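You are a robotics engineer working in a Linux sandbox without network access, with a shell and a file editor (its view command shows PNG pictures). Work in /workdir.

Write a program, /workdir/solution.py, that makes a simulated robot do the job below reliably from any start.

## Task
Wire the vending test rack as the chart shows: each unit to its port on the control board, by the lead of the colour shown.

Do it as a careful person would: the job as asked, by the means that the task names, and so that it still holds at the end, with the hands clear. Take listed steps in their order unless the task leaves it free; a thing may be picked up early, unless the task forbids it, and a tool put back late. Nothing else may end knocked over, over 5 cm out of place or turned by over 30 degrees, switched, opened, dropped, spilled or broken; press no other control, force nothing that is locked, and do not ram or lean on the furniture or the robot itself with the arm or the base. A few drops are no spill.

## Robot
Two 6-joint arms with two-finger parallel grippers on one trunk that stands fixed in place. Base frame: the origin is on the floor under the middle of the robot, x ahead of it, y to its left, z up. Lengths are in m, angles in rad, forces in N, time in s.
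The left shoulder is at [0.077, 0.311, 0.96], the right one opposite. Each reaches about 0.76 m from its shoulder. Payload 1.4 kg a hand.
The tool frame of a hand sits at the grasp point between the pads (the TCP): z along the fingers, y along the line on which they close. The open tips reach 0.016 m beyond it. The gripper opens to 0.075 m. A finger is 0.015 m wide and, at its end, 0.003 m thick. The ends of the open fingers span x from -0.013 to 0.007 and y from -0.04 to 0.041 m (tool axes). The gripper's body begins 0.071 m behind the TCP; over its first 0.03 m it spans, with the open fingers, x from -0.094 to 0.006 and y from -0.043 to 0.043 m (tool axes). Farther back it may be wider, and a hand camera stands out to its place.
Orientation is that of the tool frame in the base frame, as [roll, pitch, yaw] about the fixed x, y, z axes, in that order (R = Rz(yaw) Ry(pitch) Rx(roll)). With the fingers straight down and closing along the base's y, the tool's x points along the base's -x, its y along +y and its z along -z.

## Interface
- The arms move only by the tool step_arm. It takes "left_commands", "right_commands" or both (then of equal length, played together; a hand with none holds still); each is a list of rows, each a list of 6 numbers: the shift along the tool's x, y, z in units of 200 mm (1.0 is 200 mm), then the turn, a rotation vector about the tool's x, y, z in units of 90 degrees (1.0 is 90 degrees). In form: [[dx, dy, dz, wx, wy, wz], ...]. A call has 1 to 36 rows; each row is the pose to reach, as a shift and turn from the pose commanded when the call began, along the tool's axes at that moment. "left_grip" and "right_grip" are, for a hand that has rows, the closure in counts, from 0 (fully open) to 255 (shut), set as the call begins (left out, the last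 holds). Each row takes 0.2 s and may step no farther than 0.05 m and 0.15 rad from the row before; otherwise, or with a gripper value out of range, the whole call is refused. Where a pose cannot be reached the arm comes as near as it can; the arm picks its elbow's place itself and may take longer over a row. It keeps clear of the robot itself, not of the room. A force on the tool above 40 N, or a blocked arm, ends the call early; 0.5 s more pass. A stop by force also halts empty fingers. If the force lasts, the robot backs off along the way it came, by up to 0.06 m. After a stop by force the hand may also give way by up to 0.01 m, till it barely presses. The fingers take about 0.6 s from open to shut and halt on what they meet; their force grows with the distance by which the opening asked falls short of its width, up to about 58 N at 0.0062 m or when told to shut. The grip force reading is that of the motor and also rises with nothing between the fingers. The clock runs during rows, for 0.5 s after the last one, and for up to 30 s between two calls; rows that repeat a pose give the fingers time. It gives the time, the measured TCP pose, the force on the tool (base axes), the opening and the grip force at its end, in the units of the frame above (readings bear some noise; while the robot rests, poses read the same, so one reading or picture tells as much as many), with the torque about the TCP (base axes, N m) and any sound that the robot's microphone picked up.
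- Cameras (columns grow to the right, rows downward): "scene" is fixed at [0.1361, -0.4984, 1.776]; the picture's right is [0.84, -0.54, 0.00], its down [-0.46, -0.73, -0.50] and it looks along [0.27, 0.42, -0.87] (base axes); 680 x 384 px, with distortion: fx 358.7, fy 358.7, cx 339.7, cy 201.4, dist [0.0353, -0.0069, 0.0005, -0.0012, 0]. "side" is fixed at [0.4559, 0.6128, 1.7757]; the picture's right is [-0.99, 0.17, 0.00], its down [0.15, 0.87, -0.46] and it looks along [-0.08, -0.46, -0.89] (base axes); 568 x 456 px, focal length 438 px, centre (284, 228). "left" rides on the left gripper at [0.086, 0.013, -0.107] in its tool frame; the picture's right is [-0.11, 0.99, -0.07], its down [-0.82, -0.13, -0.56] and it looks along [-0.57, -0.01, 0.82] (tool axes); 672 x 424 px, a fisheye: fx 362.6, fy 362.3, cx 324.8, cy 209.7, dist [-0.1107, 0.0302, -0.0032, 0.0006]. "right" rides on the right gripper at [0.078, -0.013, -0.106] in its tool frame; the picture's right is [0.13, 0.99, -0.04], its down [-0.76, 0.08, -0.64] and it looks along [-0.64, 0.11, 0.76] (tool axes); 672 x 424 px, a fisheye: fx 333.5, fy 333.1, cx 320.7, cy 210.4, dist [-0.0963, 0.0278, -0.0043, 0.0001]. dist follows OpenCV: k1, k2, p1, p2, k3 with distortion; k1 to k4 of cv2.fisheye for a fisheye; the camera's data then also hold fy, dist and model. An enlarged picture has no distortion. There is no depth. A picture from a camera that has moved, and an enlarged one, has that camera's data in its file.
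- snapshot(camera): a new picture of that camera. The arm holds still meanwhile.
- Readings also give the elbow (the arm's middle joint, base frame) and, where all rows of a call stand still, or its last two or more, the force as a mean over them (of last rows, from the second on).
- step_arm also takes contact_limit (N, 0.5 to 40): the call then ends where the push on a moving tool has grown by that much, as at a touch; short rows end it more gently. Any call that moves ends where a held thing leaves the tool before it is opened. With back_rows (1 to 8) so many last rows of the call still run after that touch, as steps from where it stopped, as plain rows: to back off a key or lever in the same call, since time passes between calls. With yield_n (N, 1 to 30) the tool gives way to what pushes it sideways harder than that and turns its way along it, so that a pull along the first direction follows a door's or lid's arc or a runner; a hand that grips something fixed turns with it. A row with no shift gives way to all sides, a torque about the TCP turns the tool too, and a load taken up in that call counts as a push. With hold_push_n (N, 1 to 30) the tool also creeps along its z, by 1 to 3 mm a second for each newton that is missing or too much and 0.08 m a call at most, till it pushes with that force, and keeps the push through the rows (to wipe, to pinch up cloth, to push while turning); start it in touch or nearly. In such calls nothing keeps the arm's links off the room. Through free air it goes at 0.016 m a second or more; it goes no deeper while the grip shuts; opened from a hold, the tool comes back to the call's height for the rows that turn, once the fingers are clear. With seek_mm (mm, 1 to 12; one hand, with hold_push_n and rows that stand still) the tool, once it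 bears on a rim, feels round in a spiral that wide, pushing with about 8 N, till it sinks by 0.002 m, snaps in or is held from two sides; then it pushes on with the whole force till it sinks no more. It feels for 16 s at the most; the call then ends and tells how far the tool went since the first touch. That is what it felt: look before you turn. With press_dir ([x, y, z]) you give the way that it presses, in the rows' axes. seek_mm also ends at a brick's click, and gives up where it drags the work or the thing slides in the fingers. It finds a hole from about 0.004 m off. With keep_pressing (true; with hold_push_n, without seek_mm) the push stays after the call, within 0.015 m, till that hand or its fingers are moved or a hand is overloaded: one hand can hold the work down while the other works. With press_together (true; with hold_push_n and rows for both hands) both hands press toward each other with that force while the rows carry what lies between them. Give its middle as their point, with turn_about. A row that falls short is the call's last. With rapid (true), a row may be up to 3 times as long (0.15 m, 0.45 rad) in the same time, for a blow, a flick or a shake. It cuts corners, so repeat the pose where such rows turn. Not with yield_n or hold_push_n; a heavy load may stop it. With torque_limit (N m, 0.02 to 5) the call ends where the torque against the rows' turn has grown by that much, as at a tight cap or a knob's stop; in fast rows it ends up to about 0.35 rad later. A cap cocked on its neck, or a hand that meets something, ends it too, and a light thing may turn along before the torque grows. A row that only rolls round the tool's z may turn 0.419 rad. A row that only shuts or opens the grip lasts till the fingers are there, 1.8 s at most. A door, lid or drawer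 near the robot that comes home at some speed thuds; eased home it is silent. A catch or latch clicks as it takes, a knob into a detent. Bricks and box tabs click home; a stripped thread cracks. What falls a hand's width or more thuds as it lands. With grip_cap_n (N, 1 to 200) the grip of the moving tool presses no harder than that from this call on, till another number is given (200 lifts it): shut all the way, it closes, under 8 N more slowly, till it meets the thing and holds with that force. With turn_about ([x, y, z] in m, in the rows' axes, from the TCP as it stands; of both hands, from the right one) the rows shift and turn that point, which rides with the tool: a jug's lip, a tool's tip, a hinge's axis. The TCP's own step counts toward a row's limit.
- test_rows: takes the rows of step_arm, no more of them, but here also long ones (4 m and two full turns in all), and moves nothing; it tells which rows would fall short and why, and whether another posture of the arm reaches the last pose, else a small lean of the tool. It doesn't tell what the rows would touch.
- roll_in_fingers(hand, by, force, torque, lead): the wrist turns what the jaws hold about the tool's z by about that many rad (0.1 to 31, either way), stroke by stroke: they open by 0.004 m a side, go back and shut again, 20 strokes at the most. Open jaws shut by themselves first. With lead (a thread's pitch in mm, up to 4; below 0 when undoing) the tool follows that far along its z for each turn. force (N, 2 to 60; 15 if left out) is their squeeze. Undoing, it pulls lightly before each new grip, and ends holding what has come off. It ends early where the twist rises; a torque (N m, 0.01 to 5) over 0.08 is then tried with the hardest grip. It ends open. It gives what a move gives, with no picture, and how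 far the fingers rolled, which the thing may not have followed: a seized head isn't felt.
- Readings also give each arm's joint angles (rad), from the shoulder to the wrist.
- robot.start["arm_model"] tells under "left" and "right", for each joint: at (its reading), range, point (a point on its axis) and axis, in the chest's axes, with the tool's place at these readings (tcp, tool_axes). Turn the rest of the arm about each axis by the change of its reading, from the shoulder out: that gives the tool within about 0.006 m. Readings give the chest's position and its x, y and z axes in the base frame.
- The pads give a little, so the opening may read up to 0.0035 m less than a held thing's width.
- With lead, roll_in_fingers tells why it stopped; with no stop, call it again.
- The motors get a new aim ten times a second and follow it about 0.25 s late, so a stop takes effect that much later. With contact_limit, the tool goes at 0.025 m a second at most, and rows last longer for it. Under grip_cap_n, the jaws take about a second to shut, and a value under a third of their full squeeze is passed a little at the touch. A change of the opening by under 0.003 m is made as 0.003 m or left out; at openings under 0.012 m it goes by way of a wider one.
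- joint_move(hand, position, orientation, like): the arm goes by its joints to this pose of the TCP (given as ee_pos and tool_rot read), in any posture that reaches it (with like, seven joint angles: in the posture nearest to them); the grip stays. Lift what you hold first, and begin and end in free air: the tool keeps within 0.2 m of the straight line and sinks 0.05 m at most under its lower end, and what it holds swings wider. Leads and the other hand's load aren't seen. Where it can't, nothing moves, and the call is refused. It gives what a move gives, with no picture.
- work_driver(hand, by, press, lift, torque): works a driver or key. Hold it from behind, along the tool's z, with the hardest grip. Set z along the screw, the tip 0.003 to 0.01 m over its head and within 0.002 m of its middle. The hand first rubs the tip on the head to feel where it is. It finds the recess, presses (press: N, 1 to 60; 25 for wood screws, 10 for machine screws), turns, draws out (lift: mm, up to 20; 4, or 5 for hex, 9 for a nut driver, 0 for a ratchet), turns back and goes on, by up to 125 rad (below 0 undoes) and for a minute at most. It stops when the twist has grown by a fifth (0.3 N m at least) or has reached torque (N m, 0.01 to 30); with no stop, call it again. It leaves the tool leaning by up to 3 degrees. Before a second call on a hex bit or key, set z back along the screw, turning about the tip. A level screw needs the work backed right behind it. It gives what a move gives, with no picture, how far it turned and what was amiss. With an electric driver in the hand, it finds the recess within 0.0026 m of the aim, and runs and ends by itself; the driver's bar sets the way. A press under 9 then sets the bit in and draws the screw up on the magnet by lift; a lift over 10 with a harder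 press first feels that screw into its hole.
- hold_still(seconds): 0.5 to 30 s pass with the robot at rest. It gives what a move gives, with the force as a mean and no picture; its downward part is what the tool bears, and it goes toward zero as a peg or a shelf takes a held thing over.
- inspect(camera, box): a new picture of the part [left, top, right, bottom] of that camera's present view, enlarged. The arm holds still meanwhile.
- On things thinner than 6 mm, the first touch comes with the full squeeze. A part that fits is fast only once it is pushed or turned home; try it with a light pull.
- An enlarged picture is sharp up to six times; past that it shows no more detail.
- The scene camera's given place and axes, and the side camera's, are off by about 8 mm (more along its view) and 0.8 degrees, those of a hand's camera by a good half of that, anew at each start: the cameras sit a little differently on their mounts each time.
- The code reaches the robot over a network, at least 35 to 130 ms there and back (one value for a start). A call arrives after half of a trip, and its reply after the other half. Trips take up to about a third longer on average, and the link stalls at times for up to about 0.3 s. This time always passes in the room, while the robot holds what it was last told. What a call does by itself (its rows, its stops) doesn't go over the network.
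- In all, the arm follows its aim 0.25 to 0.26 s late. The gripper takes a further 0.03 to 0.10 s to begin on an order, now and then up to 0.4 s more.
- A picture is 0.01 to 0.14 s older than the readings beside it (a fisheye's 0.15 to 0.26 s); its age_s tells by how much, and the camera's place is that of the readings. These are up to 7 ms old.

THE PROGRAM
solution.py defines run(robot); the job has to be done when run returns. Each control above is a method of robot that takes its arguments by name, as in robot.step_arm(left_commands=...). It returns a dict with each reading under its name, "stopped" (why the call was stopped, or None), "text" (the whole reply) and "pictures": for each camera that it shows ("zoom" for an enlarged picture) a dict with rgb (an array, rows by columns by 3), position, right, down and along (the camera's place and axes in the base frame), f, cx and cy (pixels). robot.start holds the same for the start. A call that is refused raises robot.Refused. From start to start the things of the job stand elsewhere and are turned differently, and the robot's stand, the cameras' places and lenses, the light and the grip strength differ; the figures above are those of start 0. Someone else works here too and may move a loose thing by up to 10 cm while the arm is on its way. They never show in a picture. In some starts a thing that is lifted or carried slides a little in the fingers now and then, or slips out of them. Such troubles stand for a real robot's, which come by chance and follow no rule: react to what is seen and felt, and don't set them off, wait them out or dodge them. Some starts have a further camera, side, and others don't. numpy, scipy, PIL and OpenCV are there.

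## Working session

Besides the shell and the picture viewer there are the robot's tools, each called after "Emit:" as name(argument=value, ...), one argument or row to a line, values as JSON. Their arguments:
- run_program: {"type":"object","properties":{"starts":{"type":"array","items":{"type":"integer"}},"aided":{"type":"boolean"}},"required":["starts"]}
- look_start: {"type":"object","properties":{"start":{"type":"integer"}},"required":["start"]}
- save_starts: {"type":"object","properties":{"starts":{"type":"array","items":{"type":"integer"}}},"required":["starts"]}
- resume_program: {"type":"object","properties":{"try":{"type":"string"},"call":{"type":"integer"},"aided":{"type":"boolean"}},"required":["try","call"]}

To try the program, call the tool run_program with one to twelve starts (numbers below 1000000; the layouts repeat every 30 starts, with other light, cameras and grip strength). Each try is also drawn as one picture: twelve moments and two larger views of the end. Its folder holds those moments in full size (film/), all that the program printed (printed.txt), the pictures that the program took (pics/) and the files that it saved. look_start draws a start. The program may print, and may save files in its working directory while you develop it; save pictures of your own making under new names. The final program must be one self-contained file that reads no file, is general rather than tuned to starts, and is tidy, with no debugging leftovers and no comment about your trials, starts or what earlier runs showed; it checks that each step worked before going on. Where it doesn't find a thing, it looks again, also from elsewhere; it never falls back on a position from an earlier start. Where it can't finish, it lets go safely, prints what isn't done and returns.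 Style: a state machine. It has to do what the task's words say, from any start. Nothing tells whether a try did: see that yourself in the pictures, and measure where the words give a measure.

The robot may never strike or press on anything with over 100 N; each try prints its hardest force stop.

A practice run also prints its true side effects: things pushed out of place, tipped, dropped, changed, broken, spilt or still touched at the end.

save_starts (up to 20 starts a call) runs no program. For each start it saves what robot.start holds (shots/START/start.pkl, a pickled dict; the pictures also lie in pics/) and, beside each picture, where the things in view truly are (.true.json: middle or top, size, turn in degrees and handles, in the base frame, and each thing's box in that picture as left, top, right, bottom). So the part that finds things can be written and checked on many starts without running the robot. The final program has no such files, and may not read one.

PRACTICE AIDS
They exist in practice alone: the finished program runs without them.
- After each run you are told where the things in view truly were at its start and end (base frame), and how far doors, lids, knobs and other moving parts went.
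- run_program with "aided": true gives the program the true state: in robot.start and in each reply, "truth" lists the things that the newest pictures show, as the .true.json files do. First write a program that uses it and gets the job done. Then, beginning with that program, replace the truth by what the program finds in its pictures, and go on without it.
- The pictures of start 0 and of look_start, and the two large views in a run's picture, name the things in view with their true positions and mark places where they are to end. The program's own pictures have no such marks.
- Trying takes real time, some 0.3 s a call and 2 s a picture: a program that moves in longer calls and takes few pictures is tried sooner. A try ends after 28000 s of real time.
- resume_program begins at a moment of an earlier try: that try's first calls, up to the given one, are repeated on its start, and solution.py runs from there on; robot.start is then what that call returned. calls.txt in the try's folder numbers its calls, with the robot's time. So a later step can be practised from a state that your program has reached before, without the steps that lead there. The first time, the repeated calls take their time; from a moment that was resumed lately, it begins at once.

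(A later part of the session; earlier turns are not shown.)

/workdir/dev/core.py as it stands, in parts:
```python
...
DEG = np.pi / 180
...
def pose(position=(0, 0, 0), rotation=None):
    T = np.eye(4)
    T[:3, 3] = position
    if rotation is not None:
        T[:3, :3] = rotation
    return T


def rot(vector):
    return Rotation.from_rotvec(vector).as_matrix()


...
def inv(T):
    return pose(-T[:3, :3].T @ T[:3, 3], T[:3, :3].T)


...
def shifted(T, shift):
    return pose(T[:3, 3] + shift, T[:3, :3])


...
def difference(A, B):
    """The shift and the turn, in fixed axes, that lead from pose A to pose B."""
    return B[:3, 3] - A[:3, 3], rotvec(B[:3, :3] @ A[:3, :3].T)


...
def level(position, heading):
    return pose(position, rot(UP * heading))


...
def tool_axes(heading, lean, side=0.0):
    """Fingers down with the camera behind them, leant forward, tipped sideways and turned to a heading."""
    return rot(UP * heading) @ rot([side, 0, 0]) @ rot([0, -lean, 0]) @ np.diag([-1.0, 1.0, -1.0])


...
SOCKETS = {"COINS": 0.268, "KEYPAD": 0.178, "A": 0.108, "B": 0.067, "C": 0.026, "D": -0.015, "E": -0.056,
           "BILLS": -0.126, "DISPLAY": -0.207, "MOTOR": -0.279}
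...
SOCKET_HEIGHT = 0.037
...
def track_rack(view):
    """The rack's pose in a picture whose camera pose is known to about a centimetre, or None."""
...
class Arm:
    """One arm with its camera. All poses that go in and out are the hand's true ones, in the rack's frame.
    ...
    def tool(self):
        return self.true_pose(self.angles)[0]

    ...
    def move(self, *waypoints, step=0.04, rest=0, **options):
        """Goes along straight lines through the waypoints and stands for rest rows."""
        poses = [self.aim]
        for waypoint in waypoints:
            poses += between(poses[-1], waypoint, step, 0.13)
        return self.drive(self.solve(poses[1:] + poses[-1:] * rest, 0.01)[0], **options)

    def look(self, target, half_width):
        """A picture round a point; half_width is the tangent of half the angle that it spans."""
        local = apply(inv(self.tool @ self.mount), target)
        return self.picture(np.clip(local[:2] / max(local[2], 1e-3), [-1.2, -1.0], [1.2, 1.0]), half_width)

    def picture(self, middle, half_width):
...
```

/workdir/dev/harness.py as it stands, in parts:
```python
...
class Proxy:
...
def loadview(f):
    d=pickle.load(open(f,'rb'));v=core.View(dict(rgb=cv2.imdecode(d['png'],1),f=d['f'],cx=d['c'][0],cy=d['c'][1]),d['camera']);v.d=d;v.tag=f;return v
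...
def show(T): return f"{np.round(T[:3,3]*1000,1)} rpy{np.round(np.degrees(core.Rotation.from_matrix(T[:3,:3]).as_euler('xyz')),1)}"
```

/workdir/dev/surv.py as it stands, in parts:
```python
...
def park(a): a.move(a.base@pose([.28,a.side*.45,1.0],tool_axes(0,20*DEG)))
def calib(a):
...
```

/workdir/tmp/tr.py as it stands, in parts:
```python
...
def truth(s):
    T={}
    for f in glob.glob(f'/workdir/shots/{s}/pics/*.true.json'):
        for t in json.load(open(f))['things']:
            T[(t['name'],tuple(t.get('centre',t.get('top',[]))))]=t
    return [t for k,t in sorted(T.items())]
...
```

```bash
cd /workdir && cat dev/p2_rack.py dev/p4_arm.py
```

```text
# ---------------------------------------------------------------------------------------------- the rack

SOCKETS = {"COINS": 0.268, "KEYPAD": 0.178, "A": 0.108, "B": 0.067, "C": 0.026, "D": -0.015, "E": -0.056,
           "BILLS": -0.126, "DISPLAY": -0.207, "MOTOR": -0.279}
ROUND_SOCKETS = ("C", "D", "DISPLAY", "MOTOR")
SOCKET_HEIGHT = 0.037
PLATE = np.array([0.0150, 0.0135])


def plate_edges():
    """Points on the rims of the socket plates, with the outward direction at each."""
    points, outward = [], []
    for y, axis, sign in itertools.product(SOCKETS.values(), (0, 1), (-1, 1)):
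        for along in np.linspace(-0.8, 0.8, 9):
            place = np.roll([sign, along], axis) * PLATE
            points.append([0, y + place[0], SOCKET_HEIGHT + place[1]])
            outward.append(np.r_[0, np.roll([sign, 0], axis)])
    return np.array(points), np.array(outward, float)


PLATE_POINTS, PLATE_OUTWARD = plate_edges()


def paleness(view):
    return view.rgb[..., :2].min(-1)


def refine_rack(view, rack, reach, tilt_spread=3 * DEG):
    """Fits the plates' rims to the picture from a near guess. Gives the rack's pose and the matched points."""
    pale = paleness(view)
    guess, swell, matched = rack, 0.0, np.zeros(len(PLATE_POINTS), bool)
    for span in (reach, reach / 2, reach / 4, 0, 0):
        pixels = view.project(PLATE_POINTS, rack)
        along = unit(view.project(PLATE_POINTS + 1e-3 * np.cross([1, 0, 0], PLATE_OUTWARD), rack) - pixels)
        outward = view.project(PLATE_POINTS + 1e-3 * PLATE_OUTWARD, rack) - pixels
        outward -= along * (outward * along).sum(1, keepdims=True)
        seen = view.holds(pixels, 5)
        if seen.sum() < 20:
            return rack, np.zeros_like(matched)
        normals = unit(outward)
        span = max(2.5, span * 1e3 * np.median(norm(outward[seen])))
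        offsets, heights = find_steps(pale, pixels, normals, span)
        found = pixels + offsets[:, None] * normals
        use = seen & (heights > np.maximum(10, 0.22 * sample(pale, found - 2 * normals)))
        if use.sum() < 20:
            return rack, np.zeros_like(matched)

        def residuals(step):
            moved = view.project(PLATE_POINTS[use], nudged(rack, step))
            return ((moved - found[use]) * normals[use]).sum(1) + swell + step[6]

        def priors(step):
            shift, turn = difference(guess, nudged(rack, step))
            return np.r_[shift / 0.03, turn / tilt_spread, (swell + step[6]) / 0.3]

        step, errors = robust_fit(residuals, priors, 7, max(0.4, span / 6))
        rack, swell = nudged(rack, step), swell + step[6]
        matched = use.copy()
        matched[use] = np.abs(errors) < 0.7
    return rack, matched


def rack_is_sure(matched):
    """Enough rim points on at least two plates agree with the pose."""
    per_plate = matched.reshape(len(SOCKETS), -1).sum(1)
    return matched.sum() >= 45 and (per_plate >= 12).sum() >= 2


def track_rack(view):
    """The rack's pose in a picture whose camera pose is known to about a centimetre, or None."""
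    pale = np.log(cv2.GaussianBlur(paleness(view), (0, 0), 1.5) + 8)
    shifts = np.array([(0, y, z) for y in np.arange(-90, 91, 3) for z in np.arange(-15, 16, 3)]) * 1e-3
    inner, outer = (view.project((PLATE_POINTS + side * PLATE_OUTWARD)[1::3] + shifts[:, None])
                    for side in (-0.003, 0.003))
    contrast = np.clip(sample(pale, inner) - sample(pale, outer), -0.5, 0.5) * view.holds(outer)
    best = shifts[np.argmax(contrast.sum(1))]
    fits = [refine_rack(view, pose(shift), 0.004) for shift in (np.zeros(3), best)[:1 + (norm(best) > 0.002)]]
    rack, matched = max(fits, key=lambda fit: fit[1].sum() - 25 * (norm(fit[0][:3, 3]) > 0.02))
    return rack if rack_is_sure(matched) else None


def pale_quadrangles(view):
    """The corners of every pale quadrangle with a hole in its middle."""
    pale = cv2.GaussianBlur(paleness(view), (0, 0), 0.7)
    found = []
    for threshold in sorted(range(45, 225, 15), key=lambda level: abs(level - 125)):
        contours, tree = cv2.findContours((pale > threshold).astype(np.uint8), cv2.RETR_CCOMP, cv2.CHAIN_APPROX_NONE)
        for index, hole in enumerate(contours):
            if tree[0, index, 3] < 0:
                continue
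            rim = contours[tree[0, index, 3]]
            area = cv2.contourArea(rim)
            if not (150 < area < 20000 and 0.015 < cv2.contourArea(hole) / area < 0.3):
                continue
            centre = hole[:, 0].mean(0)
            corners = cv2.approxPolyDP(rim, 0.12 * np.sqrt(area), True)[:, 0].astype(float)
            if (len(corners) == 4 and norm(corners.mean(0) - centre) < 0.1 * np.sqrt(area)
                    and all(norm(centre - other.mean(0)) > 5 for other in found)):
                found.append(corners)
    return found


def find_rack(view):
    """The rack's pose from any picture that shows four or more of its plates, or None."""
    plates = sorted(pale_quadrangles(view), key=lambda corners: -unit(view.rays(corners.mean(0))[:2])[1])
    signs = np.array([[1, 1], [1, -1], [-1, -1], [-1, 1]])
    model = np.array([[[0, y + dy, SOCKET_HEIGHT + dz] for dy, dz in signs * PLATE] for y in SOCKETS.values()])
    K = np.array([[view.f, 0, view.centre[0]], [0, view.f, view.centre[1]], [0, 0, 1]])
    guesses = {}
    for first in range(len(plates) - 1):
        ordered = []
        for corners in plates:
            middle = corners.mean(0)
            upward = view.project(view.camera[:3, 3] + view.rays(middle) + 0.01 * UP) - middle
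            axes = unit(np.array([plates[first].mean(0) - plates[first + 1].mean(0), upward]))
            ordered.append(corners[np.argmax((corners - middle) @ np.linalg.pinv(axes) @ signs.T, 0)])
        ordered = np.array(ordered)
        for socket in range(len(model) - 1):
            seen, known = np.array([first, first + 1]), np.array([socket, socket + 1])
            for tolerance in (0.6, 0.4, 0.25, 0.15):
                _, turn, shift = cv2.solvePnP(model[known].reshape(-1, 3), ordered[seen].reshape(-1, 2), K, None,
                                              flags=cv2.SOLVEPNP_SQPNP)
                rack = view.camera @ pose(shift.ravel(), rot(turn.ravel()))
                misses = norm(ordered[:, None] - view.project(model, rack)).mean(2)
                seen, known = np.nonzero(misses < tolerance * norm(ordered[:, :1] - ordered[:, 3:]))
                if len(seen) < 3:
                    break
            if len(seen) >= 4 and rack[2, 2] > np.cos(25 * DEG):
                guesses[tuple(seen), tuple(known)] = rack
    fits = [refine_rack(view, guess, 0.004, 10 * DEG) for guess in guesses.values()]
    rack, matched = max(fits, key=lambda fit: fit[1].sum(), default=(None, np.zeros(1)))
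    return rack if matched.sum() >= 150 else None


# ---------------------------------------------------------------------------------------------- the arms

OPEN = 0.075
JOINT_GIVE = np.array([0, 0.04, 0.025, 0.02, 0, 0])
FINGERTIPS = np.array([[0.004, -0.039, 0.016], [0.004, 0.039, 0.016]])


class Chain:
    """Forward and inverse kinematics of one arm, for many poses at once."""

    def __init__(self, model, chest):
        self.used = [k for k, axis in enumerate(model["axis"]) if norm(np.array(axis)) > 0.5]
        self.rest = np.array(model["at"])[self.used]
        self.low, self.high = np.array(model["range"])[self.used].T
        self.points = apply(chest, np.array(model["point"])[self.used])
        self.axes = unit(np.array(model["axis"])[self.used]) @ chest[:3, :3].T
        self.tool = chest @ pose(model["tcp"], Rotation.from_matrix(np.array(model["tool_axes"]).T).as_matrix())

    def forward(self, angles):
        """Tool poses, joint places and joint axes for rows of joint angles."""
        R, shift = np.tile(np.eye(3), (len(angles), 1, 1)), np.zeros((len(angles), 3))
        places, axes = [], []
        for point, axis, turn in zip(self.points, self.axes, (angles - self.rest).T):
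            places.append(R @ point + shift)
            axes.append(R @ axis)
            K = np.cross(np.eye(3), axis)
            R = R @ (np.eye(3) + np.sin(turn)[:, None, None] * K + (1 - np.cos(turn))[:, None, None] * (K @ K))
            shift = places[-1] - R @ point
        tools = np.tile(np.eye(4), (len(angles), 1, 1))
        tools[:, :3, :3], tools[:, :3, 3] = R, shift
        return tools @ self.tool, np.stack(places, 1), np.stack(axes, 1)

    def sag(self, angles):
        """How far each joint gives under the hand's weight."""
        tools, places, axes = self.forward(angles)
        weight_at = (places[:, -1] + tools[:, :3, 3]) / 2
        return (np.cross(weight_at[:, None] - places, -UP) * axes).sum(2) * JOINT_GIVE

    def solve(self, targets, margin=0.0, near=None):
        """Joint angles for tool poses, and whether each is reached with the elbow bent and off the limits."""
        targets = np.array(targets).reshape(-1, 4, 4)
        upper_arm, forearm = unit(np.diff(self.points[1:4], axis=0))
        low, high = self.low + margin, self.high - margin
        low[2] = self.rest[2] - np.arccos(upper_arm @ forearm) + max(0.03, 0.1 + 3 * margin)
        angles = np.broadcast_to(self.rest if near is None else near, (len(targets), 6))
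        for _ in range(40):
            tools, places, axes = self.forward(angles)
            shift = targets[:, :3, 3] - tools[:, :3, 3]
            turn = rotvec(targets[:, :3, :3] @ tools[:, :3, :3].transpose(0, 2, 1))
            error = np.concatenate([shift, 0.25 * turn], 1)
            if norm(error).max() < 2e-5:
                break
            Jt = np.concatenate([np.cross(axes, tools[:, None, :3, 3] - places), 0.25 * axes], 2)
            damping = (1e-5 + 0.02 * norm(error))[:, None, None] * np.eye(6)
            step = np.linalg.solve(Jt @ Jt.transpose(0, 2, 1) + damping, Jt @ error[..., None])[..., 0]
            angles = np.clip(angles + step * np.minimum(1, 0.5 / (norm(step) + 1e-9))[:, None], low, high)
        return angles, norm(error) < 1e-3


def picture_pose(picture):
    axes = np.array([picture["right"], picture["down"], picture["along"]], float).T
    return pose(picture["position"], Rotation.from_matrix(axes).as_matrix())


class Arm:
    """One arm with its camera. All poses that go in and out are the hand's true ones, in the rack's frame.

    They differ from the readings by the joints' offsets and sag; the offsets and the rack's place are learnt
    from sights of the rack.
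    """

    def __init__(self, robot, name):
        self.robot, self.name = robot, name
        self.side = 1 if name == "left" else -1
        start = robot.start
        self.chain = Chain(start["arm_model"][name], pose(start["chest position"], np.array(start["chest axes"]).T))
        self.base, self.offsets = np.eye(4), np.zeros(6)
        self.read(start)
        self.command = self.angles.copy()
        self.lens = {key: value for key, value in start["pictures"][name].items() if key != "rgb"}
        self.given_mount = inv(self.reading) @ picture_pose(self.lens)
        self.mount = self.given_mount.copy()

    def read(self, reply):
        rotation = Rotation.from_euler("xyz", reply[self.name + "_tool_rot"]).as_matrix()
        self.angles = np.array(reply[self.name + "_joint angles"])[self.chain.used]
        self.take_reading(pose(reply[self.name + "_ee_pos"], rotation))
        self.force = self.base[:3, :3] @ reply[self.name + "_contact_force"]
        self.width = reply[self.name + "_width"]
        self.text = reply["text"]

    def take_reading(self, reading):
        self.reading = reading
        self.angles = self.chain.solve(reading, -0.2, self.angles)[0][0]

    def true_pose(self, angles):
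        angles = np.atleast_2d(angles)
        return self.base @ self.chain.forward(angles + self.offsets + self.chain.sag(angles))[0]

    def solve(self, poses, margin=0.03):
        """The motor angles that put the hand at each pose, and whether the arm can take them."""
        true_angles, reached = self.chain.solve(inv(self.base) @ np.array(poses), -0.1)
        angles = true_angles - self.offsets
        angles -= self.chain.sag(angles - self.chain.sag(angles))
        allowed, within = self.chain.solve(self.chain.forward(angles)[0], margin, angles + 1e-3)
        return allowed, reached & within

    @property
    def tool(self):
        return self.true_pose(self.angles)[0]

    @property
    def aim(self):
        return self.true_pose(self.command)[0]

    def anchor(self, rack):
        """Takes up a sight of the rack at this pose, so that the hand is placed rightly against it."""
        tool = self.tool
        place = apply(inv(rack), tool[:3, 3])
        self.base = level(place, -heading_of(rack)) @ pose(-tool[:3, 3]) @ self.base

    def calibrate(self, sights):
        """Fits the rack's place and the joints' offsets to pairs of motor angles and camera poses."""
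        angles, cameras = (np.array(column) for column in zip(*sights))
        rough = cameras[0] @ inv(self.chain.forward(angles[:1])[0][0] @ self.mount)
        mount = self.mount
        spread = np.r_[0.004, 0.004, 1e-4, 0.01, 0.01, 0.06, 0.06, 0.06, [0.001] * 3, [0.008] * 3]

        def misfit(x):
            self.base = level(x[:3], x[3]) @ pose(rotation=rot([x[4], x[5], 0]))
            self.offsets, self.mount = x[6:12], nudged(mount, x[12:18])
            errors = [np.r_[difference(T @ self.mount, camera)] for T, camera in zip(self.true_pose(angles), cameras)]
            return np.r_[(errors / np.repeat([0.0015, 0.004], 3)).ravel(), x[4:] / spread]

        fit = least_squares(misfit, np.r_[rough[:3, 3], heading_of(rough), np.zeros(14)], loss="soft_l1")
        return np.median(np.abs(misfit(fit.x))) < 2

    def centre_camera(self, views):
        """Corrects the camera's place on the hand by the open fingertips, which stay dark in all the views."""
        brightest = cv2.GaussianBlur(np.max([view.rgb.max(2) for view in views], 0), (0, 0), 0.7)
        view = View(dict(rgb=views[0].rgb, f=views[0].f, cx=views[0].centre[0], cy=views[0].centre[1]), self.mount)
        span = 0.1 * view.f
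        across, ahead = np.meshgrid(np.arange(-span, span, 0.25), np.arange(-1.5 * span, span, 0.25))
        tips = []
        for tip in FINGERTIPS:
            pixel = view.project(tip)
            forward = unit(pixel - view.project(tip + [0, 0.003 * np.sign(tip[1]), -0.02]))
            grid = pixel + ahead[..., None] * forward + across[..., None] * [-forward[1], forward[0]]
            patch = sample(brightest, grid)
            dark, light = np.percentile(patch, [2, 60])
            labels, count = ndimage.label(patch < 0.55 * dark + 0.45 * light)
            if not count:
                return False
            finger = labels == 1 + np.argmax(np.bincount(labels.ravel())[1:])
            tips.append(grid[finger & (ahead > ahead[finger].max() - 0.005 * view.f)].mean(0))
        fit = least_squares(lambda shift: (view.project(FINGERTIPS - shift) - tips).ravel(), np.zeros(3))
        if norm(fit.x) > 0.016 or norm(fit.fun) > 0.012 * view.f:
            return False
        self.mount = shifted(self.mount, fit.x)
        return True

    def drive(self, path, width=None, **options):
        """Runs through motor angles, a row for each. Gives why the robot stopped early, or None."""
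        if width is not None:
            options[self.name + "_grip"] = int(round(255 * (1 - width / OPEN)))
        for first in range(0, len(path), 36):
            part = np.array(path[first:first + 36])
            steps = inv(self.chain.forward(self.command[None])[0][0]) @ self.chain.forward(part)[0]
            rows = [[*map(float, T[:3, 3] / 0.2), *map(float, rotvec(T[:3, :3]) / (np.pi / 2))] for T in steps]
            reply = self.robot.step_arm(**{self.name + "_commands": rows}, **options)
            self.read(reply)
            self.command = part[-1]
            if reply["stopped"]:
                self.command = self.angles.copy()
                return reply["stopped"]
        return None

    def move(self, *waypoints, step=0.04, rest=0, **options):
        """Goes along straight lines through the waypoints and stands for rest rows."""
        poses = [self.aim]
        for waypoint in waypoints:
            poses += between(poses[-1], waypoint, step, 0.13)
        return self.drive(self.solve(poses[1:] + poses[-1:] * rest, 0.01)[0], **options)

    def look(self, target, half_width):
        """A picture round a point; half_width is the tangent of half the angle that it spans."""
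        local = apply(inv(self.tool @ self.mount), target)
        return self.picture(np.clip(local[:2] / max(local[2], 1e-3), [-1.2, -1.0], [1.2, 1.0]), half_width)

    def picture(self, middle, half_width):
        lens = self.lens
        K = np.array([[lens["f"], 0, lens["cx"]], [0, lens.get("fy", lens["f"]), lens["cy"]], [0, 0, 1]])
        ends = np.add(middle, [[[-half_width, 0], [half_width, 0]]])
        (left, row_a), (right, row_b) = cv2.fisheye.distortPoints(ends, K, np.array(lens["dist"], float))[0]
        row = int(np.clip((row_a + row_b) / 2, 8, 415))
        left = int(np.clip(left, 0, 640))
        box = [left, row - 8, int(np.clip(right, left + 24, 672)), row + 8]
        picture = self.robot.inspect(camera=self.name, box=box)["pictures"]["zoom"]
        self.take_reading(picture_pose(picture) @ inv(self.given_mount))
        return View(picture, self.tool @ self.mount)
```

```bash
cd /workdir && cat dev/harness.py dev/surv.py dev/build.sh tmp/tr.py tmp/vm.py
```

```text
import sys,pickle,time,os,json,numpy as np,cv2
sys.path.insert(0,'/workdir/dev')
import core
np.set_printoptions(precision=4,suppress=True,linewidth=170)
class Proxy:
    def __init__(s,robot,n=0):
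        s.r=robot;s.start=robot.start;s.Refused=robot.Refused;s.n=n;s.truth=robot.start.get('truth');s.log=open('log.pkl','wb');s.last=None
    def __getattr__(s,name):
        def f(**k):
            t=time.time();o=getattr(s.r,name)(**k);s.n+=1;s.last=o
            if o.get('truth'): s.truth=o['truth']
            pickle.dump((s.n,name,k,{a:b for a,b in o.items() if a!='pictures'},time.time()-t),s.log);s.log.flush()
            return o
        return f
_look=core.Arm.picture
def look(self,*a,**k):
    v=_look(self,*a,**k);os.makedirs('v',exist_ok=True)
    fr=sys._getframe(1);fr=fr.f_back if fr.f_code.co_name=='look' else fr;tag=fr.f_code.co_name
    v.tag=f'{self.robot.n:04d}_{self.name[0]}_{tag}'
    pickle.dump(dict(png=cv2.imencode('.png',v.rgb.astype(np.uint8))[1],f=v.f,c=v.centre,camera=v.camera,tool=self.tool,reading=self.reading,mount=self.mount,width=self.width,base=self.base,angles=self.angles,truth=self.robot.last.get('truth')),open(f'v/{v.tag}.pkl','wb'))
    return v
core.Arm.picture=look
def loadview(f):
    d=pickle.load(open(f,'rb'));v=core.View(dict(rgb=cv2.imdecode(d['png'],1),f=d['f'],cx=d['c'][0],cy=d['c'][1]),d['camera']);v.d=d;v.tag=f;return v
def loadlog(run):
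    L=[];f=open(run+'/log.pkl','rb')
    while 1:
        try:L.append(pickle.load(f))
        except Exception: return L
def montage(ims,cols,out,sc=1,labels=None):
    ims=[cv2.resize(np.clip(i,0,255).astype(np.uint8),None,fx=sc,fy=sc,interpolation=cv2.INTER_AREA if sc<1 else cv2.INTER_CUBIC) for i in ims]
    H=max(i.shape[0] for i in ims);W=max(i.shape[1] for i in ims);M=np.zeros((H*((len(ims)+cols-1)//cols),W*cols,3),np.uint8)
    for k,i in enumerate(ims):
        if i.ndim==2:i=np.dstack([i]*3)
        if labels:
            cv2.putText(i,str(labels[k]),(3,14),0,.5,(0,0,0),3);cv2.putText(i,str(labels[k]),(3,14),0,.5,(0,255,255),1)
        M[k//cols*H:k//cols*H+i.shape[0],k%cols*W:k%cols*W+i.shape[1]]=i
    cv2.imwrite(out,M[:,:,::-1])
def show(T): return f"{np.round(T[:3,3]*1000,1)} rpy{np.round(np.degrees(core.Rotation.from_matrix(T[:3,:3]).as_euler('xyz')),1)}"
from harness import *
from core import *
def near(a,T):
    d=a.base[:3,3]+a.base[:3,:3]@a.chain.points[1]-T[:3,3];d[2]=0;d=unit(d)
    C=[shifted(T,d*k*.01) for k in range(25)];return C[np.argmax(a.solve(C)[1])]
def park(a): a.move(a.base@pose([.28,a.side*.45,1.0],tool_axes(0,20*DEG)))
def calib(a):
    s=a.side;S=[];V=[]
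    for k,(x,y,z,h,l) in enumerate(((.38,.1,.94,0,28),(-.10,0,.13,0,38),(-.09,.13,.12,-10,38),(-.10,.28,.17,-30,25),(-.09,.14,.24,-5,15))):
        a.move(near(a,pose([x,s*y,z],tool_axes(s*h*DEG,l*DEG))),rest=1)
        v=a.picture([0,-.2],1.0);r=find_rack(v);V.append(v)
        if r is not None: S.append((a.angles,inv(r)@v.camera))
        if k==0: a.calibrate(S)
    ok=a.centre_camera(V);ok2=a.calibrate(S)
    e=np.array([np.r_[difference(a.true_pose(q)[0],c@inv(a.mount))] for q,c in S])*[1e3,1e3,1e3,57,57,57]
    print(a.name,len(S),ok,ok2,np.round(np.sqrt((e**2).mean(0)),1),np.round((a.mount-a.given_mount)[:3,3]*1000,1),show(inv(a.base)))
def run(robot):
    sys.stdout=open('out.txt','w',1)
    robot=Proxy(robot)
    arms=[Arm(robot,n) for n in ('left','right')]
    park(arms[1])
    for a in arms:
        s=a.side;calib(a)
        for (x,y,z,h,l),t,w in (((-.07,.15,.27,0,0),(-.13,.15,0),.9),((-.08,.03,.27,0,60),(.2,0,.12),.8),((.04,.33,.25,0,25),(.15,.36,0),.8),((.04,.48,.25,-10,25),(.1,.46,0),.8)):
            a.move(near(a,pose([x,s*y,z],tool_axes(s*h*DEG,l*DEG))),rest=1)
            a.look(np.array(t)*[1,s,1],w)
        if s>0: park(a)
    for a in arms: a.robot=None
    pickle.dump(arms,open('arms.pkl','wb'))
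cd /workdir/dev; cat p[0-9]_*.py > core.py
import json,glob,sys
def truth(s):
    T={}
    for f in glob.glob(f'/workdir/shots/{s}/pics/*.true.json'):
        for t in json.load(open(f))['things']:
            T[(t['name'],tuple(t.get('centre',t.get('top',[]))))]=t
    return [t for k,t in sorted(T.items())]
if __name__=='__main__':
  for s in sys.argv[1:]:
    print(s,' '.join(f"{t['name'][0]}{t['centre']}/{t['yaw']:.0f}" for t in truth(s) if 'lead' not in t['name']))
import sys; sys.path.insert(0,'/workdir/dev')
from harness import *
fs=sys.argv[3:]
montage([loadview(f).rgb[::-1,::-1] for f in fs],int(sys.argv[1]),'/workdir/tmp/a.png',float(sys.argv[2]),[f.split('start')[-1].split('/')[0]+' '+os.path.basename(f)[:-4] for f in fs])
```

```bash
cd /workdir && python tmp/vm.py 4 0.7 runs/009_start0/v/*_run.pkl && cat runs/009_start0/out.txt && python - <<'E'
import sys; sys.path.insert(0,'tmp')
from tr import truth
for t in truth(0): print(t)
E
```

```text
left 5 True True [0.5 0.4 0.3 0.1 0.1 0.1] [-2.1  6.9  2. ] [449.3  71.7 742.7] rpy[0.  0.  2.8]
right 5 True True [0.4 0.6 0.4 0.1 0.  0.2] [-9.1  1.2  5.2] [464.   70.8 741.2] rpy[-0.1 -0.   2.5]
{'name': 'blue lead', 'centre': [0.314, 0.175, 0.741], 'corners': [[0.373, 0.14, 0.745], [0.373, 0.21, 0.745], [0.284, 0.204, 0.74], [0.282, 0.146, 0.74]], 'top_z': 0.745, 'box': [54, 126, 116, 206]}
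{'name': 'blue plug', 'centre': [0.395, 0.14, 0.745], 'size': [0.018, 0.014, 0.049], 'yaw': -90.0, 'tilt': 90, 'foot_top_z': [0.738, 0.752], 'box': [73, 204, 91, 233]}
{'name': 'blue plug', 'centre': [0.396, 0.21, 0.745], 'size': [0.018, 0.014, 0.049], 'yaw': -90.0, 'tilt': 90, 'foot_top_z': [0.738, 0.752], 'box': [107, 199, 127, 231]}
{'name': 'green lead', 'centre': [0.325, -0.036, 0.741], 'corners': [[0.291, -0.065, 0.74], [0.386, -0.067, 0.745], [0.381, 0.003, 0.745], [0.288, -0.012, 0.74]], 'top_z': 0.745, 'box': [-12, 162, 30, 226]}
{'name': 'green plug', 'centre': [0.404, 0.004, 0.745], 'size': [0.018, 0.014, 0.049], 'yaw': -86.0, 'tilt': 90, 'foot_top_z': [0.738, 0.752], 'box': [25, 217, 42, 243]}
{'name': 'green plug', 'centre': [0.409, -0.066, 0.745], 'size': [0.018, 0.014, 0.049], 'yaw': -86.0, 'tilt': 90, 'foot_top_z': [0.738, 0.752], 'box': [7, 223, 22, 247]}
{'name': 'red lead', 'centre': [0.594, -0.445, 0.738], 'corners': [[0.534, -0.49, 0.729], [0.695, -0.443, 0.745], [0.669, -0.378, 0.745], [0.521, -0.444, 0.737]], 'top_z': 0.745, 'box': [-35, 272, 2, 323]}
{'name': 'red plug', 'centre': [0.688, -0.37, 0.745], 'size': [0.014, 0.014, 0.046], 'yaw': -68.0, 'tilt': 90, 'foot_top_z': [0.737, 0.753], 'box': [10, 323, 18, 330]}
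{'name': 'red plug', 'centre': [0.715, -0.435, 0.745], 'size': [0.014, 0.014, 0.046], 'yaw': -68.0, 'tilt': 90, 'foot_top_z': [0.737, 0.753], 'box': [1, 321, 13, 334]}
{'name': 'white lead', 'centre': [0.61, -0.132, 0.74], 'corners': [[0.677, -0.197, 0.745], [0.704, -0.133, 0.745], [0.558, -0.089, 0.74], [0.537, -0.125, 0.74]], 'top_z': 0.745, 'box': [59, 319, 66, 337]}
{'name': 'white plug', 'centre': [0.696, -0.205, 0.745], 'size': [0.014, 0.014, 0.046], 'yaw': -113.0, 'tilt': 90, 'foot_top_z': [0.738, 0.752], 'box': [42, 326, 51, 339]}
{'name': 'white plug', 'centre': [0.723, -0.141, 0.745], 'size': [0.014, 0.014, 0.046], 'yaw': -113.0, 'tilt': 90, 'foot_top_z': [0.738, 0.752], 'box': [63, 334, 72, 348]}
{'name': 'yellow lead', 'centre': [0.387, 0.415, 0.741], 'corners': [[0.348, 0.364, 0.74], [0.473, 0.43, 0.745], [0.434, 0.488, 0.745], [0.327, 0.4, 0.74]], 'top_z': 0.745, 'box': [209, 140, 325, 247]}
{'name': 'yellow plug', 'centre': [0.453, 0.5, 0.745], 'size': [0.018, 0.014, 0.049], 'yaw': -57.0, 'tilt': 90, 'foot_top_z': [0.738, 0.752], 'box': [323, 215, 351, 244]}
{'name': 'yellow plug', 'centre': [0.491, 0.442, 0.745], 'size': [0.018, 0.014, 0.049], 'yaw': -57.0, 'tilt': 90, 'foot_top_z': [0.738, 0.752], 'box': [280, 243, 309, 269]}
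```

View /workdir/tmp/a.png

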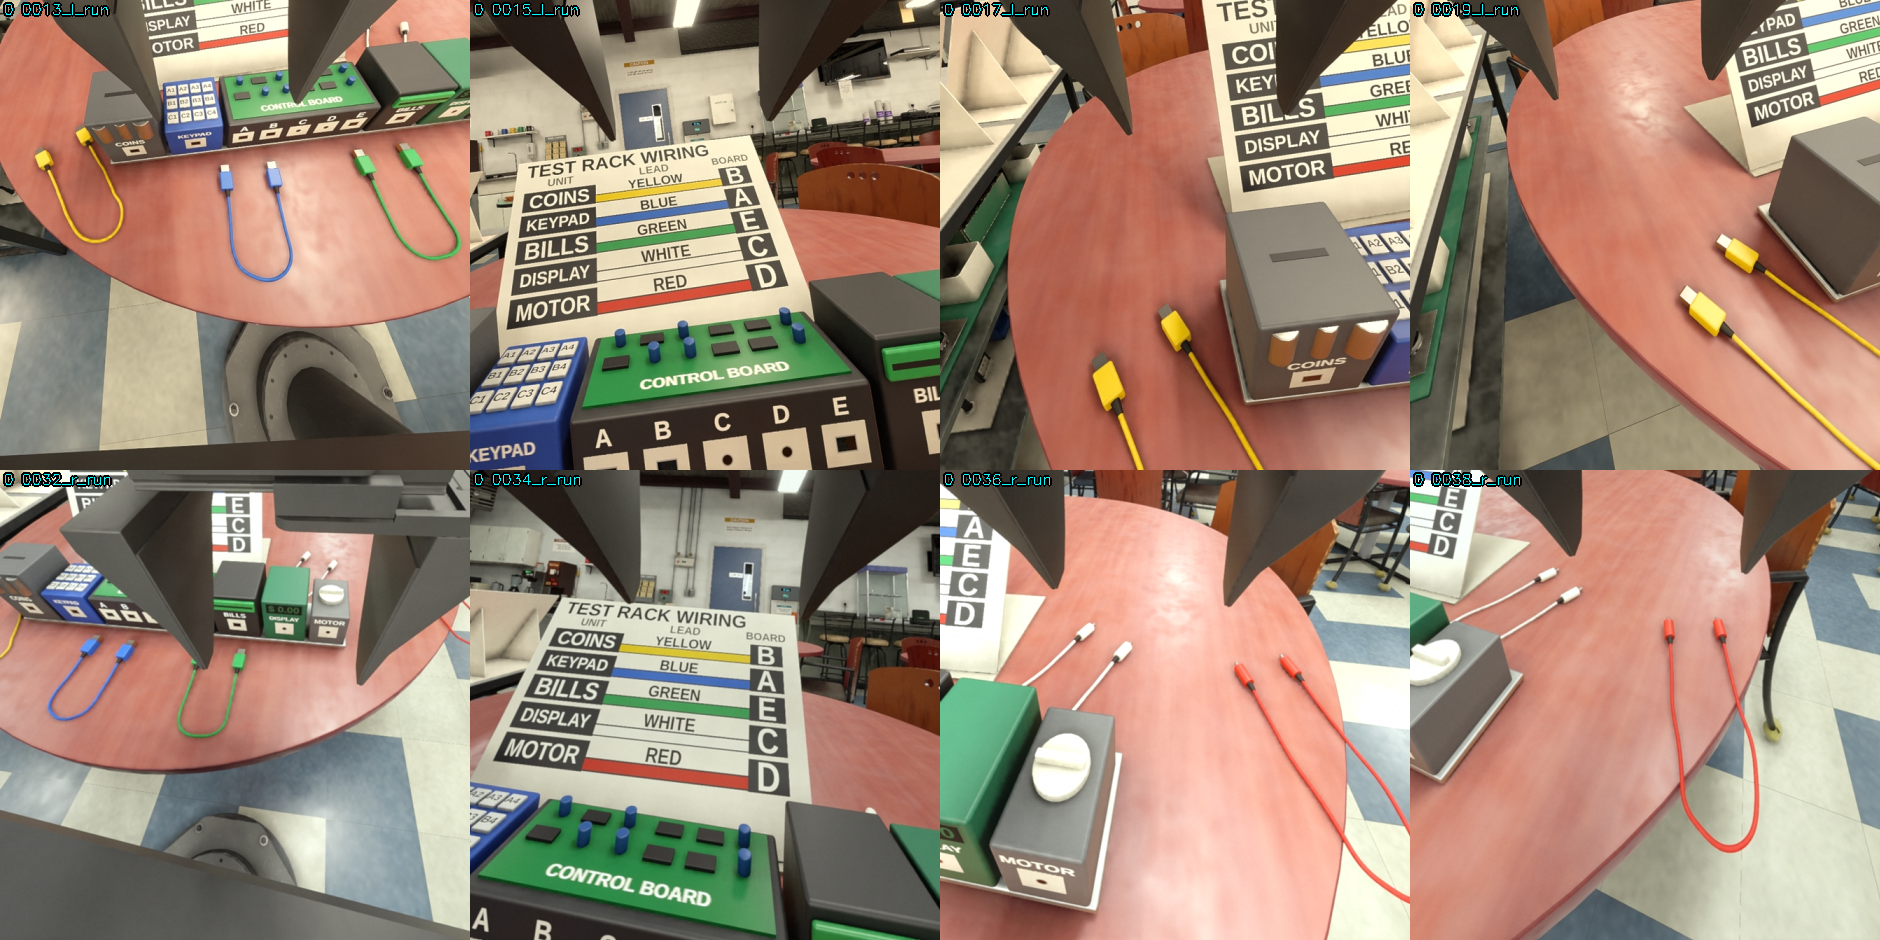

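```bash
cd /workdir && python tmp/vm.py 6 0.48 $(for s in 1 2 4 6 8 9 11 12; do ls runs/009_start$s/v/*_run.pkl | sed -n '3p;7p;8p'; done)
```

```text
(no output)
```

View /workdir/tmp/a.png

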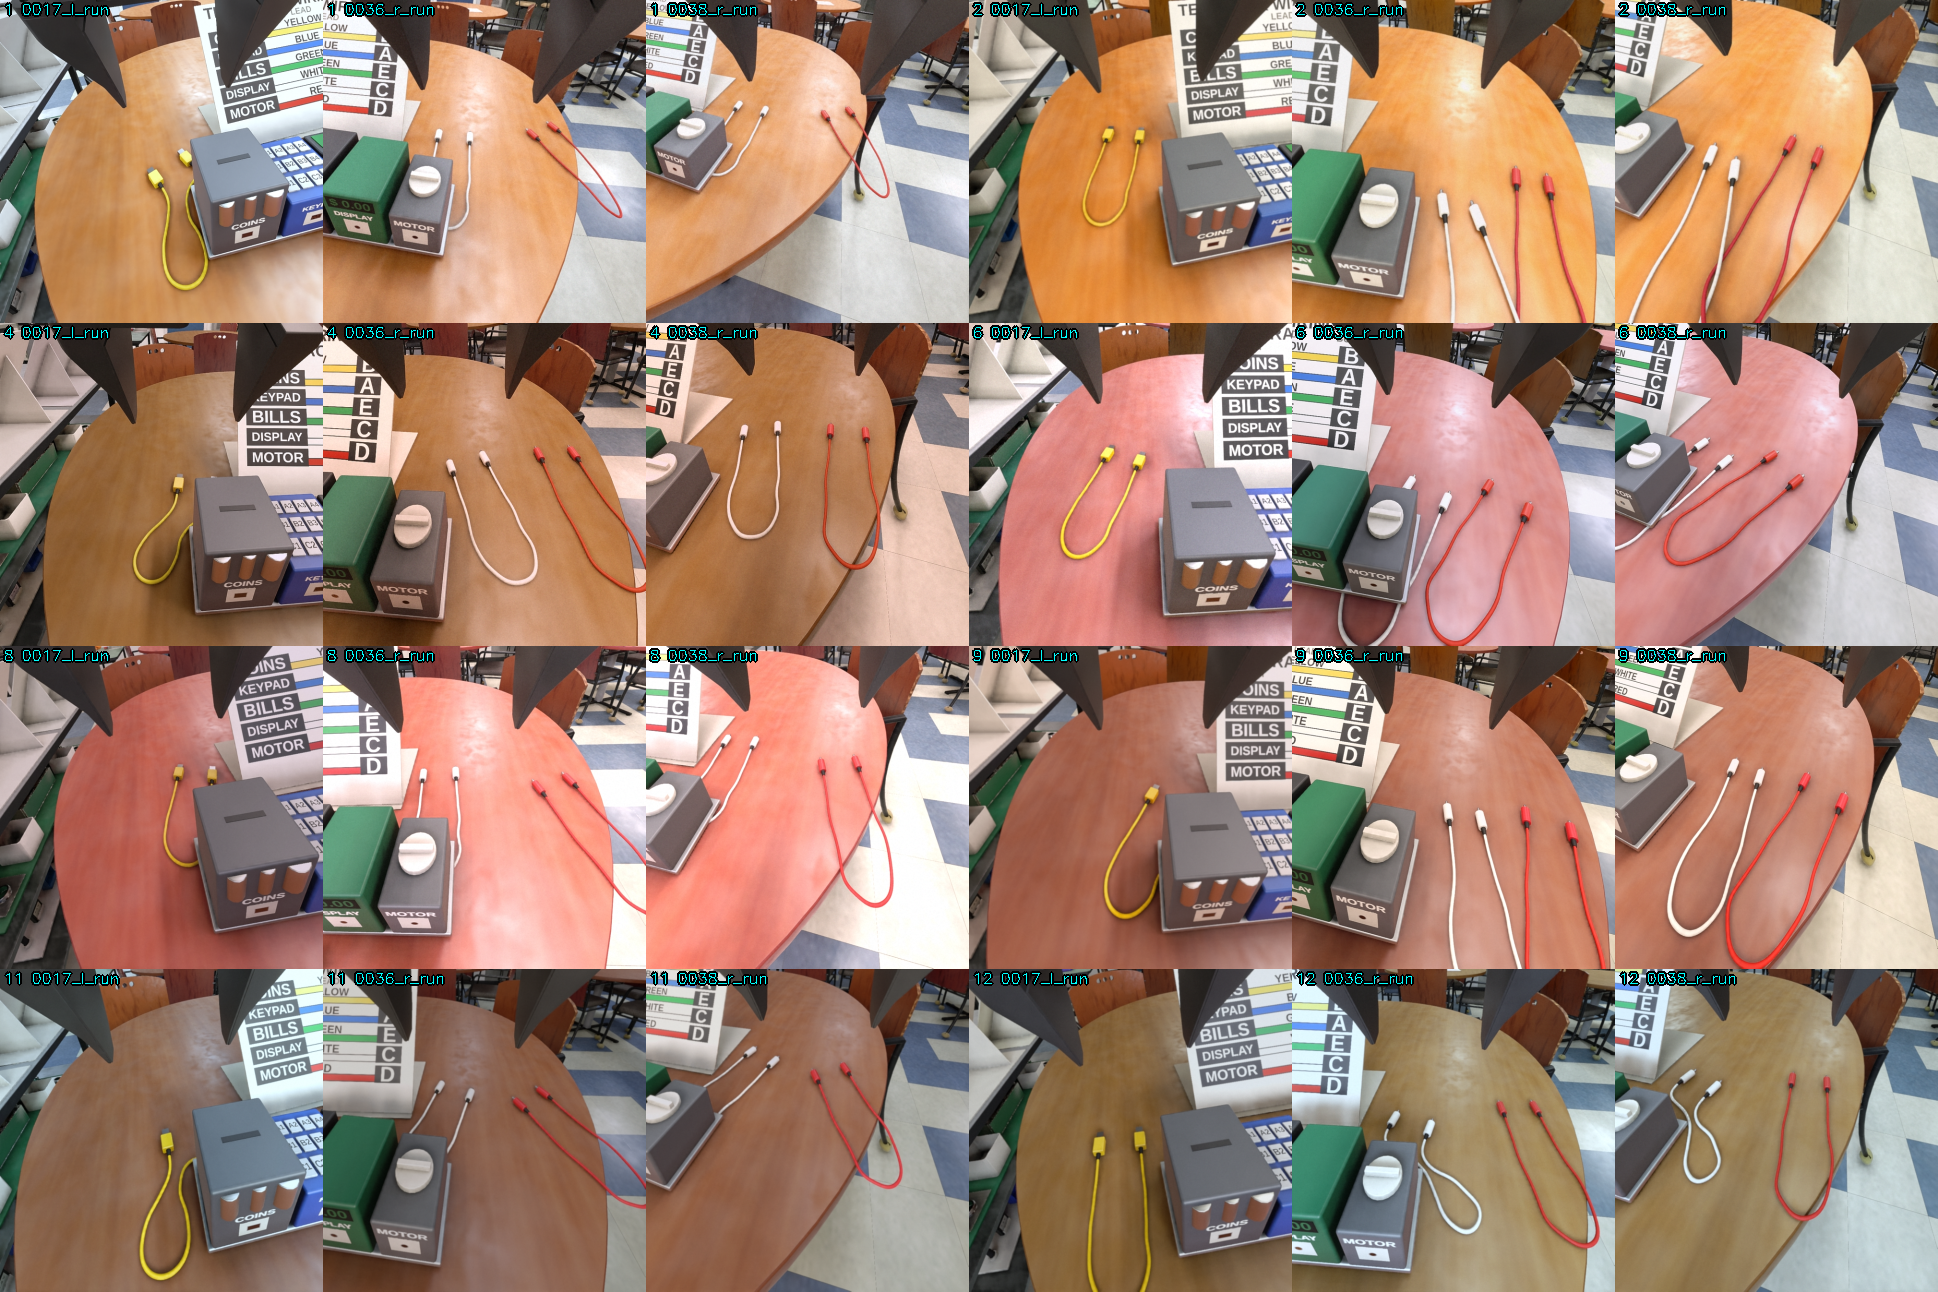

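```bash
cd /workdir && python - <<'E'
import sys; sys.path.insert(0,'dev')
from harness import *
import glob
v=loadview(sorted(glob.glob('runs/009_start0/v/*_run.pkl'))[0])
for t in v.d['truth']: print(t)
E
ls runs/005_start5 runs/006_start0 runs/005_start5/pics | head -60
```

```text
{'name': 'yellow lead', 'centre': [0.387, 0.415, 0.741], 'corners': [[0.348, 0.364, 0.74], [0.473, 0.43, 0.745], [0.434, 0.488, 0.745], [0.327, 0.4, 0.74]], 'top_z': 0.745}
{'name': 'yellow plug', 'centre': [0.453, 0.5, 0.745], 'size': [0.018, 0.014, 0.049], 'yaw': -57.0, 'tilt': 90, 'foot_top_z': [0.738, 0.752]}
{'name': 'yellow plug', 'centre': [0.491, 0.442, 0.745], 'size': [0.018, 0.014, 0.049], 'yaw': -57.0, 'tilt': 90, 'foot_top_z': [0.738, 0.752]}
{'name': 'blue lead', 'centre': [0.314, 0.175, 0.741], 'corners': [[0.373, 0.14, 0.745], [0.373, 0.21, 0.745], [0.284, 0.204, 0.74], [0.282, 0.146, 0.74]], 'top_z': 0.745}
{'name': 'blue plug', 'centre': [0.396, 0.21, 0.745], 'size': [0.018, 0.014, 0.049], 'yaw': -90.0, 'tilt': 90, 'foot_top_z': [0.738, 0.752]}
{'name': 'blue plug', 'centre': [0.395, 0.14, 0.745], 'size': [0.018, 0.014, 0.049], 'yaw': -90.0, 'tilt': 90, 'foot_top_z': [0.738, 0.752]}
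{'name': 'green lead', 'centre': [0.325, -0.036, 0.741], 'corners': [[0.291, -0.065, 0.74], [0.386, -0.067, 0.745], [0.381, 0.003, 0.745], [0.288, -0.012, 0.74]], 'top_z': 0.745}
{'name': 'green plug', 'centre': [0.404, 0.004, 0.745], 'size': [0.018, 0.014, 0.049], 'yaw': -86.0, 'tilt': 90, 'foot_top_z': [0.738, 0.752]}
{'name': 'green plug', 'centre': [0.409, -0.066, 0.745], 'size': [0.018, 0.014, 0.049], 'yaw': -86.0, 'tilt': 90, 'foot_top_z': [0.738, 0.752]}
{'name': 'white lead', 'centre': [0.61, -0.132, 0.74], 'corners': [[0.677, -0.197, 0.745], [0.704, -0.133, 0.745], [0.558, -0.089, 0.74], [0.537, -0.125, 0.74]], 'top_z': 0.745}
{'name': 'white plug', 'centre': [0.723, -0.141, 0.745], 'size': [0.014, 0.014, 0.046], 'yaw': -113.0, 'tilt': 90, 'foot_top_z': [0.738, 0.752]}
{'name': 'white plug', 'centre': [0.696, -0.205, 0.745], 'size': [0.014, 0.014, 0.046], 'yaw': -113.0, 'tilt': 90, 'foot_top_z': [0.738, 0.752]}
{'name': 'red lead', 'centre': [0.594, -0.445, 0.738], 'corners': [[0.534, -0.49, 0.729], [0.695, -0.443, 0.745], [0.669, -0.378, 0.745], [0.521, -0.444, 0.737]], 'top_z': 0.745}
{'name': 'red plug', 'centre': [0.688, -0.37, 0.745], 'size': [0.014, 0.014, 0.046], 'yaw': -68.0, 'tilt': 90, 'foot_top_z': [0.737, 0.753]}
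{'name': 'red plug', 'centre': [0.715, -0.435, 0.745], 'size': [0.014, 0.014, 0.046], 'yaw': -68.0, 'tilt': 90, 'foot_top_z': [0.737, 0.753]}
{'name': 'vending test rack', 'centre': [0.5, 0.076, 0.801], 'size': [0.63, 0.1, 0.125], 'yaw': -87.0, 'tilt': 0, 'foot_top_z': [0.738, 0.864]}
runs/005_start5:
calls.txt
film
film.png
pics
printed.txt
solution.py

runs/005_start5/pics:
000_left.json
000_left.png
000_right.json
000_right.png
000_scene.json
000_scene.png
000_side.json
000_side.png
003_zoom.json
003_zoom.png
006_zoom.json
006_zoom.png
008_zoom.json
008_zoom.png
009_zoom.json
009_zoom.png
010_zoom.json
010_zoom.png
013_zoom.json
013_zoom.png
015_zoom.json
015_zoom.png
017_zoom.json
017_zoom.png
021_zoom.json
021_zoom.png
024_zoom.json
024_zoom.png
026_zoom.json
026_zoom.png
028_right.json
028_right.png
029_zoom.json
029_zoom.png
030_zoom.json
030_zoom.png

runs/006_start0:
calls.txt
film
film.png
pics
printed.txt
solution.py
```

```bash
cd /workdir && cat > dev/exp.py <<'E'
from harness import *
from core import *
import surv
def true_rack(tr):
    t=[t for t in tr if 'rack' in t['name']][0]
    return level(np.r_[t['centre'][:2],t['foot_top_z'][0]],(t['yaw']+90)*DEG)@pose([-.05,0,0])
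def true_plugs(tr,col,R):
    out=[]
    for t in tr:
        if t['name']==col+' plug':
            out.append(inv(R)@level(t['centre'],(t['yaw']+90)*DEG)@pose(rotation=rot([0,(t['tilt']-90)*DEG,0])))
    return sorted(out,key=lambda T:-T[1,3])
def settle(a,T,n=2):
    for k in range(n):
        s,t=difference(a.tool,T)
        A=a.aim
        a.move(pose(A[:3,3]+s,rot(t)@A[:3,:3]),rest=1)
def run(robot):
    sys.stdout=open('out.txt','w',1)
    robot=Proxy(robot)
    arms=[Arm(robot,n) for n in ('left','right')]
    surv.park(arms[1]);a=arms[0];surv.calib(a)
    a.move(pose([-.1,.14,.2],tool_axes(0,10*DEG)),rest=1)
    a.look([-.08,.1,0],.8)
    R=true_rack(robot.truth);P=true_plugs(robot.truth,'blue',R)[0];print(show(P))
    G=pose([-.004,0,.009],tool_axes(0,40*DEG))
    T=P@G
    a.move(shifted(T,[0,0,.045]),rest=1);settle(a,shifted(T,[0,0,.045]),1)
    a.look(P[:3,3],.3);v=a.picture([0,-.3],.8);r=track_rack(v);print('rack',None if r is None else show(r))
    s,t=difference(a.tool,a.aim)
    a.move(pose(T[:3,3]+s,rot(t)@T[:3,:3]),step=.015,rest=1,width=.04);print('at',show(inv(T)@a.tool),a.force)
    a.look(P[:3,3],.3)
    a.move(a.aim,rest=3,width=0);print(a.width,a.force)
    a.look(P[:3,3],.3)
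    S=pose([-.013,SOCKETS['KEYPAD'],SOCKET_HEIGHT])@G
    a.move(shifted(a.aim,[0,0,.03]),shifted(S,[-.025,0,0]),step=.02,rest=1);settle(a,shifted(S,[-.025,0,0]),1)
    a.look(a.tool[:3,3],.25);v=a.look(a.tool[:3,3],.8);r=track_rack(v);print('rack',None if r is None else show(r))
    print([show(p) for p in true_plugs(robot.truth,'blue',R)],show(a.tool@inv(G)),robot.n)
    for a in arms: a.robot=None
    pickle.dump((arms,R,robot.n),open('arms.pkl','wb'))
E
cat > solution.py <<'E'
import sys; sys.path.insert(0,'/workdir/dev')
from exp import run
E
```

```text
(no output)
```

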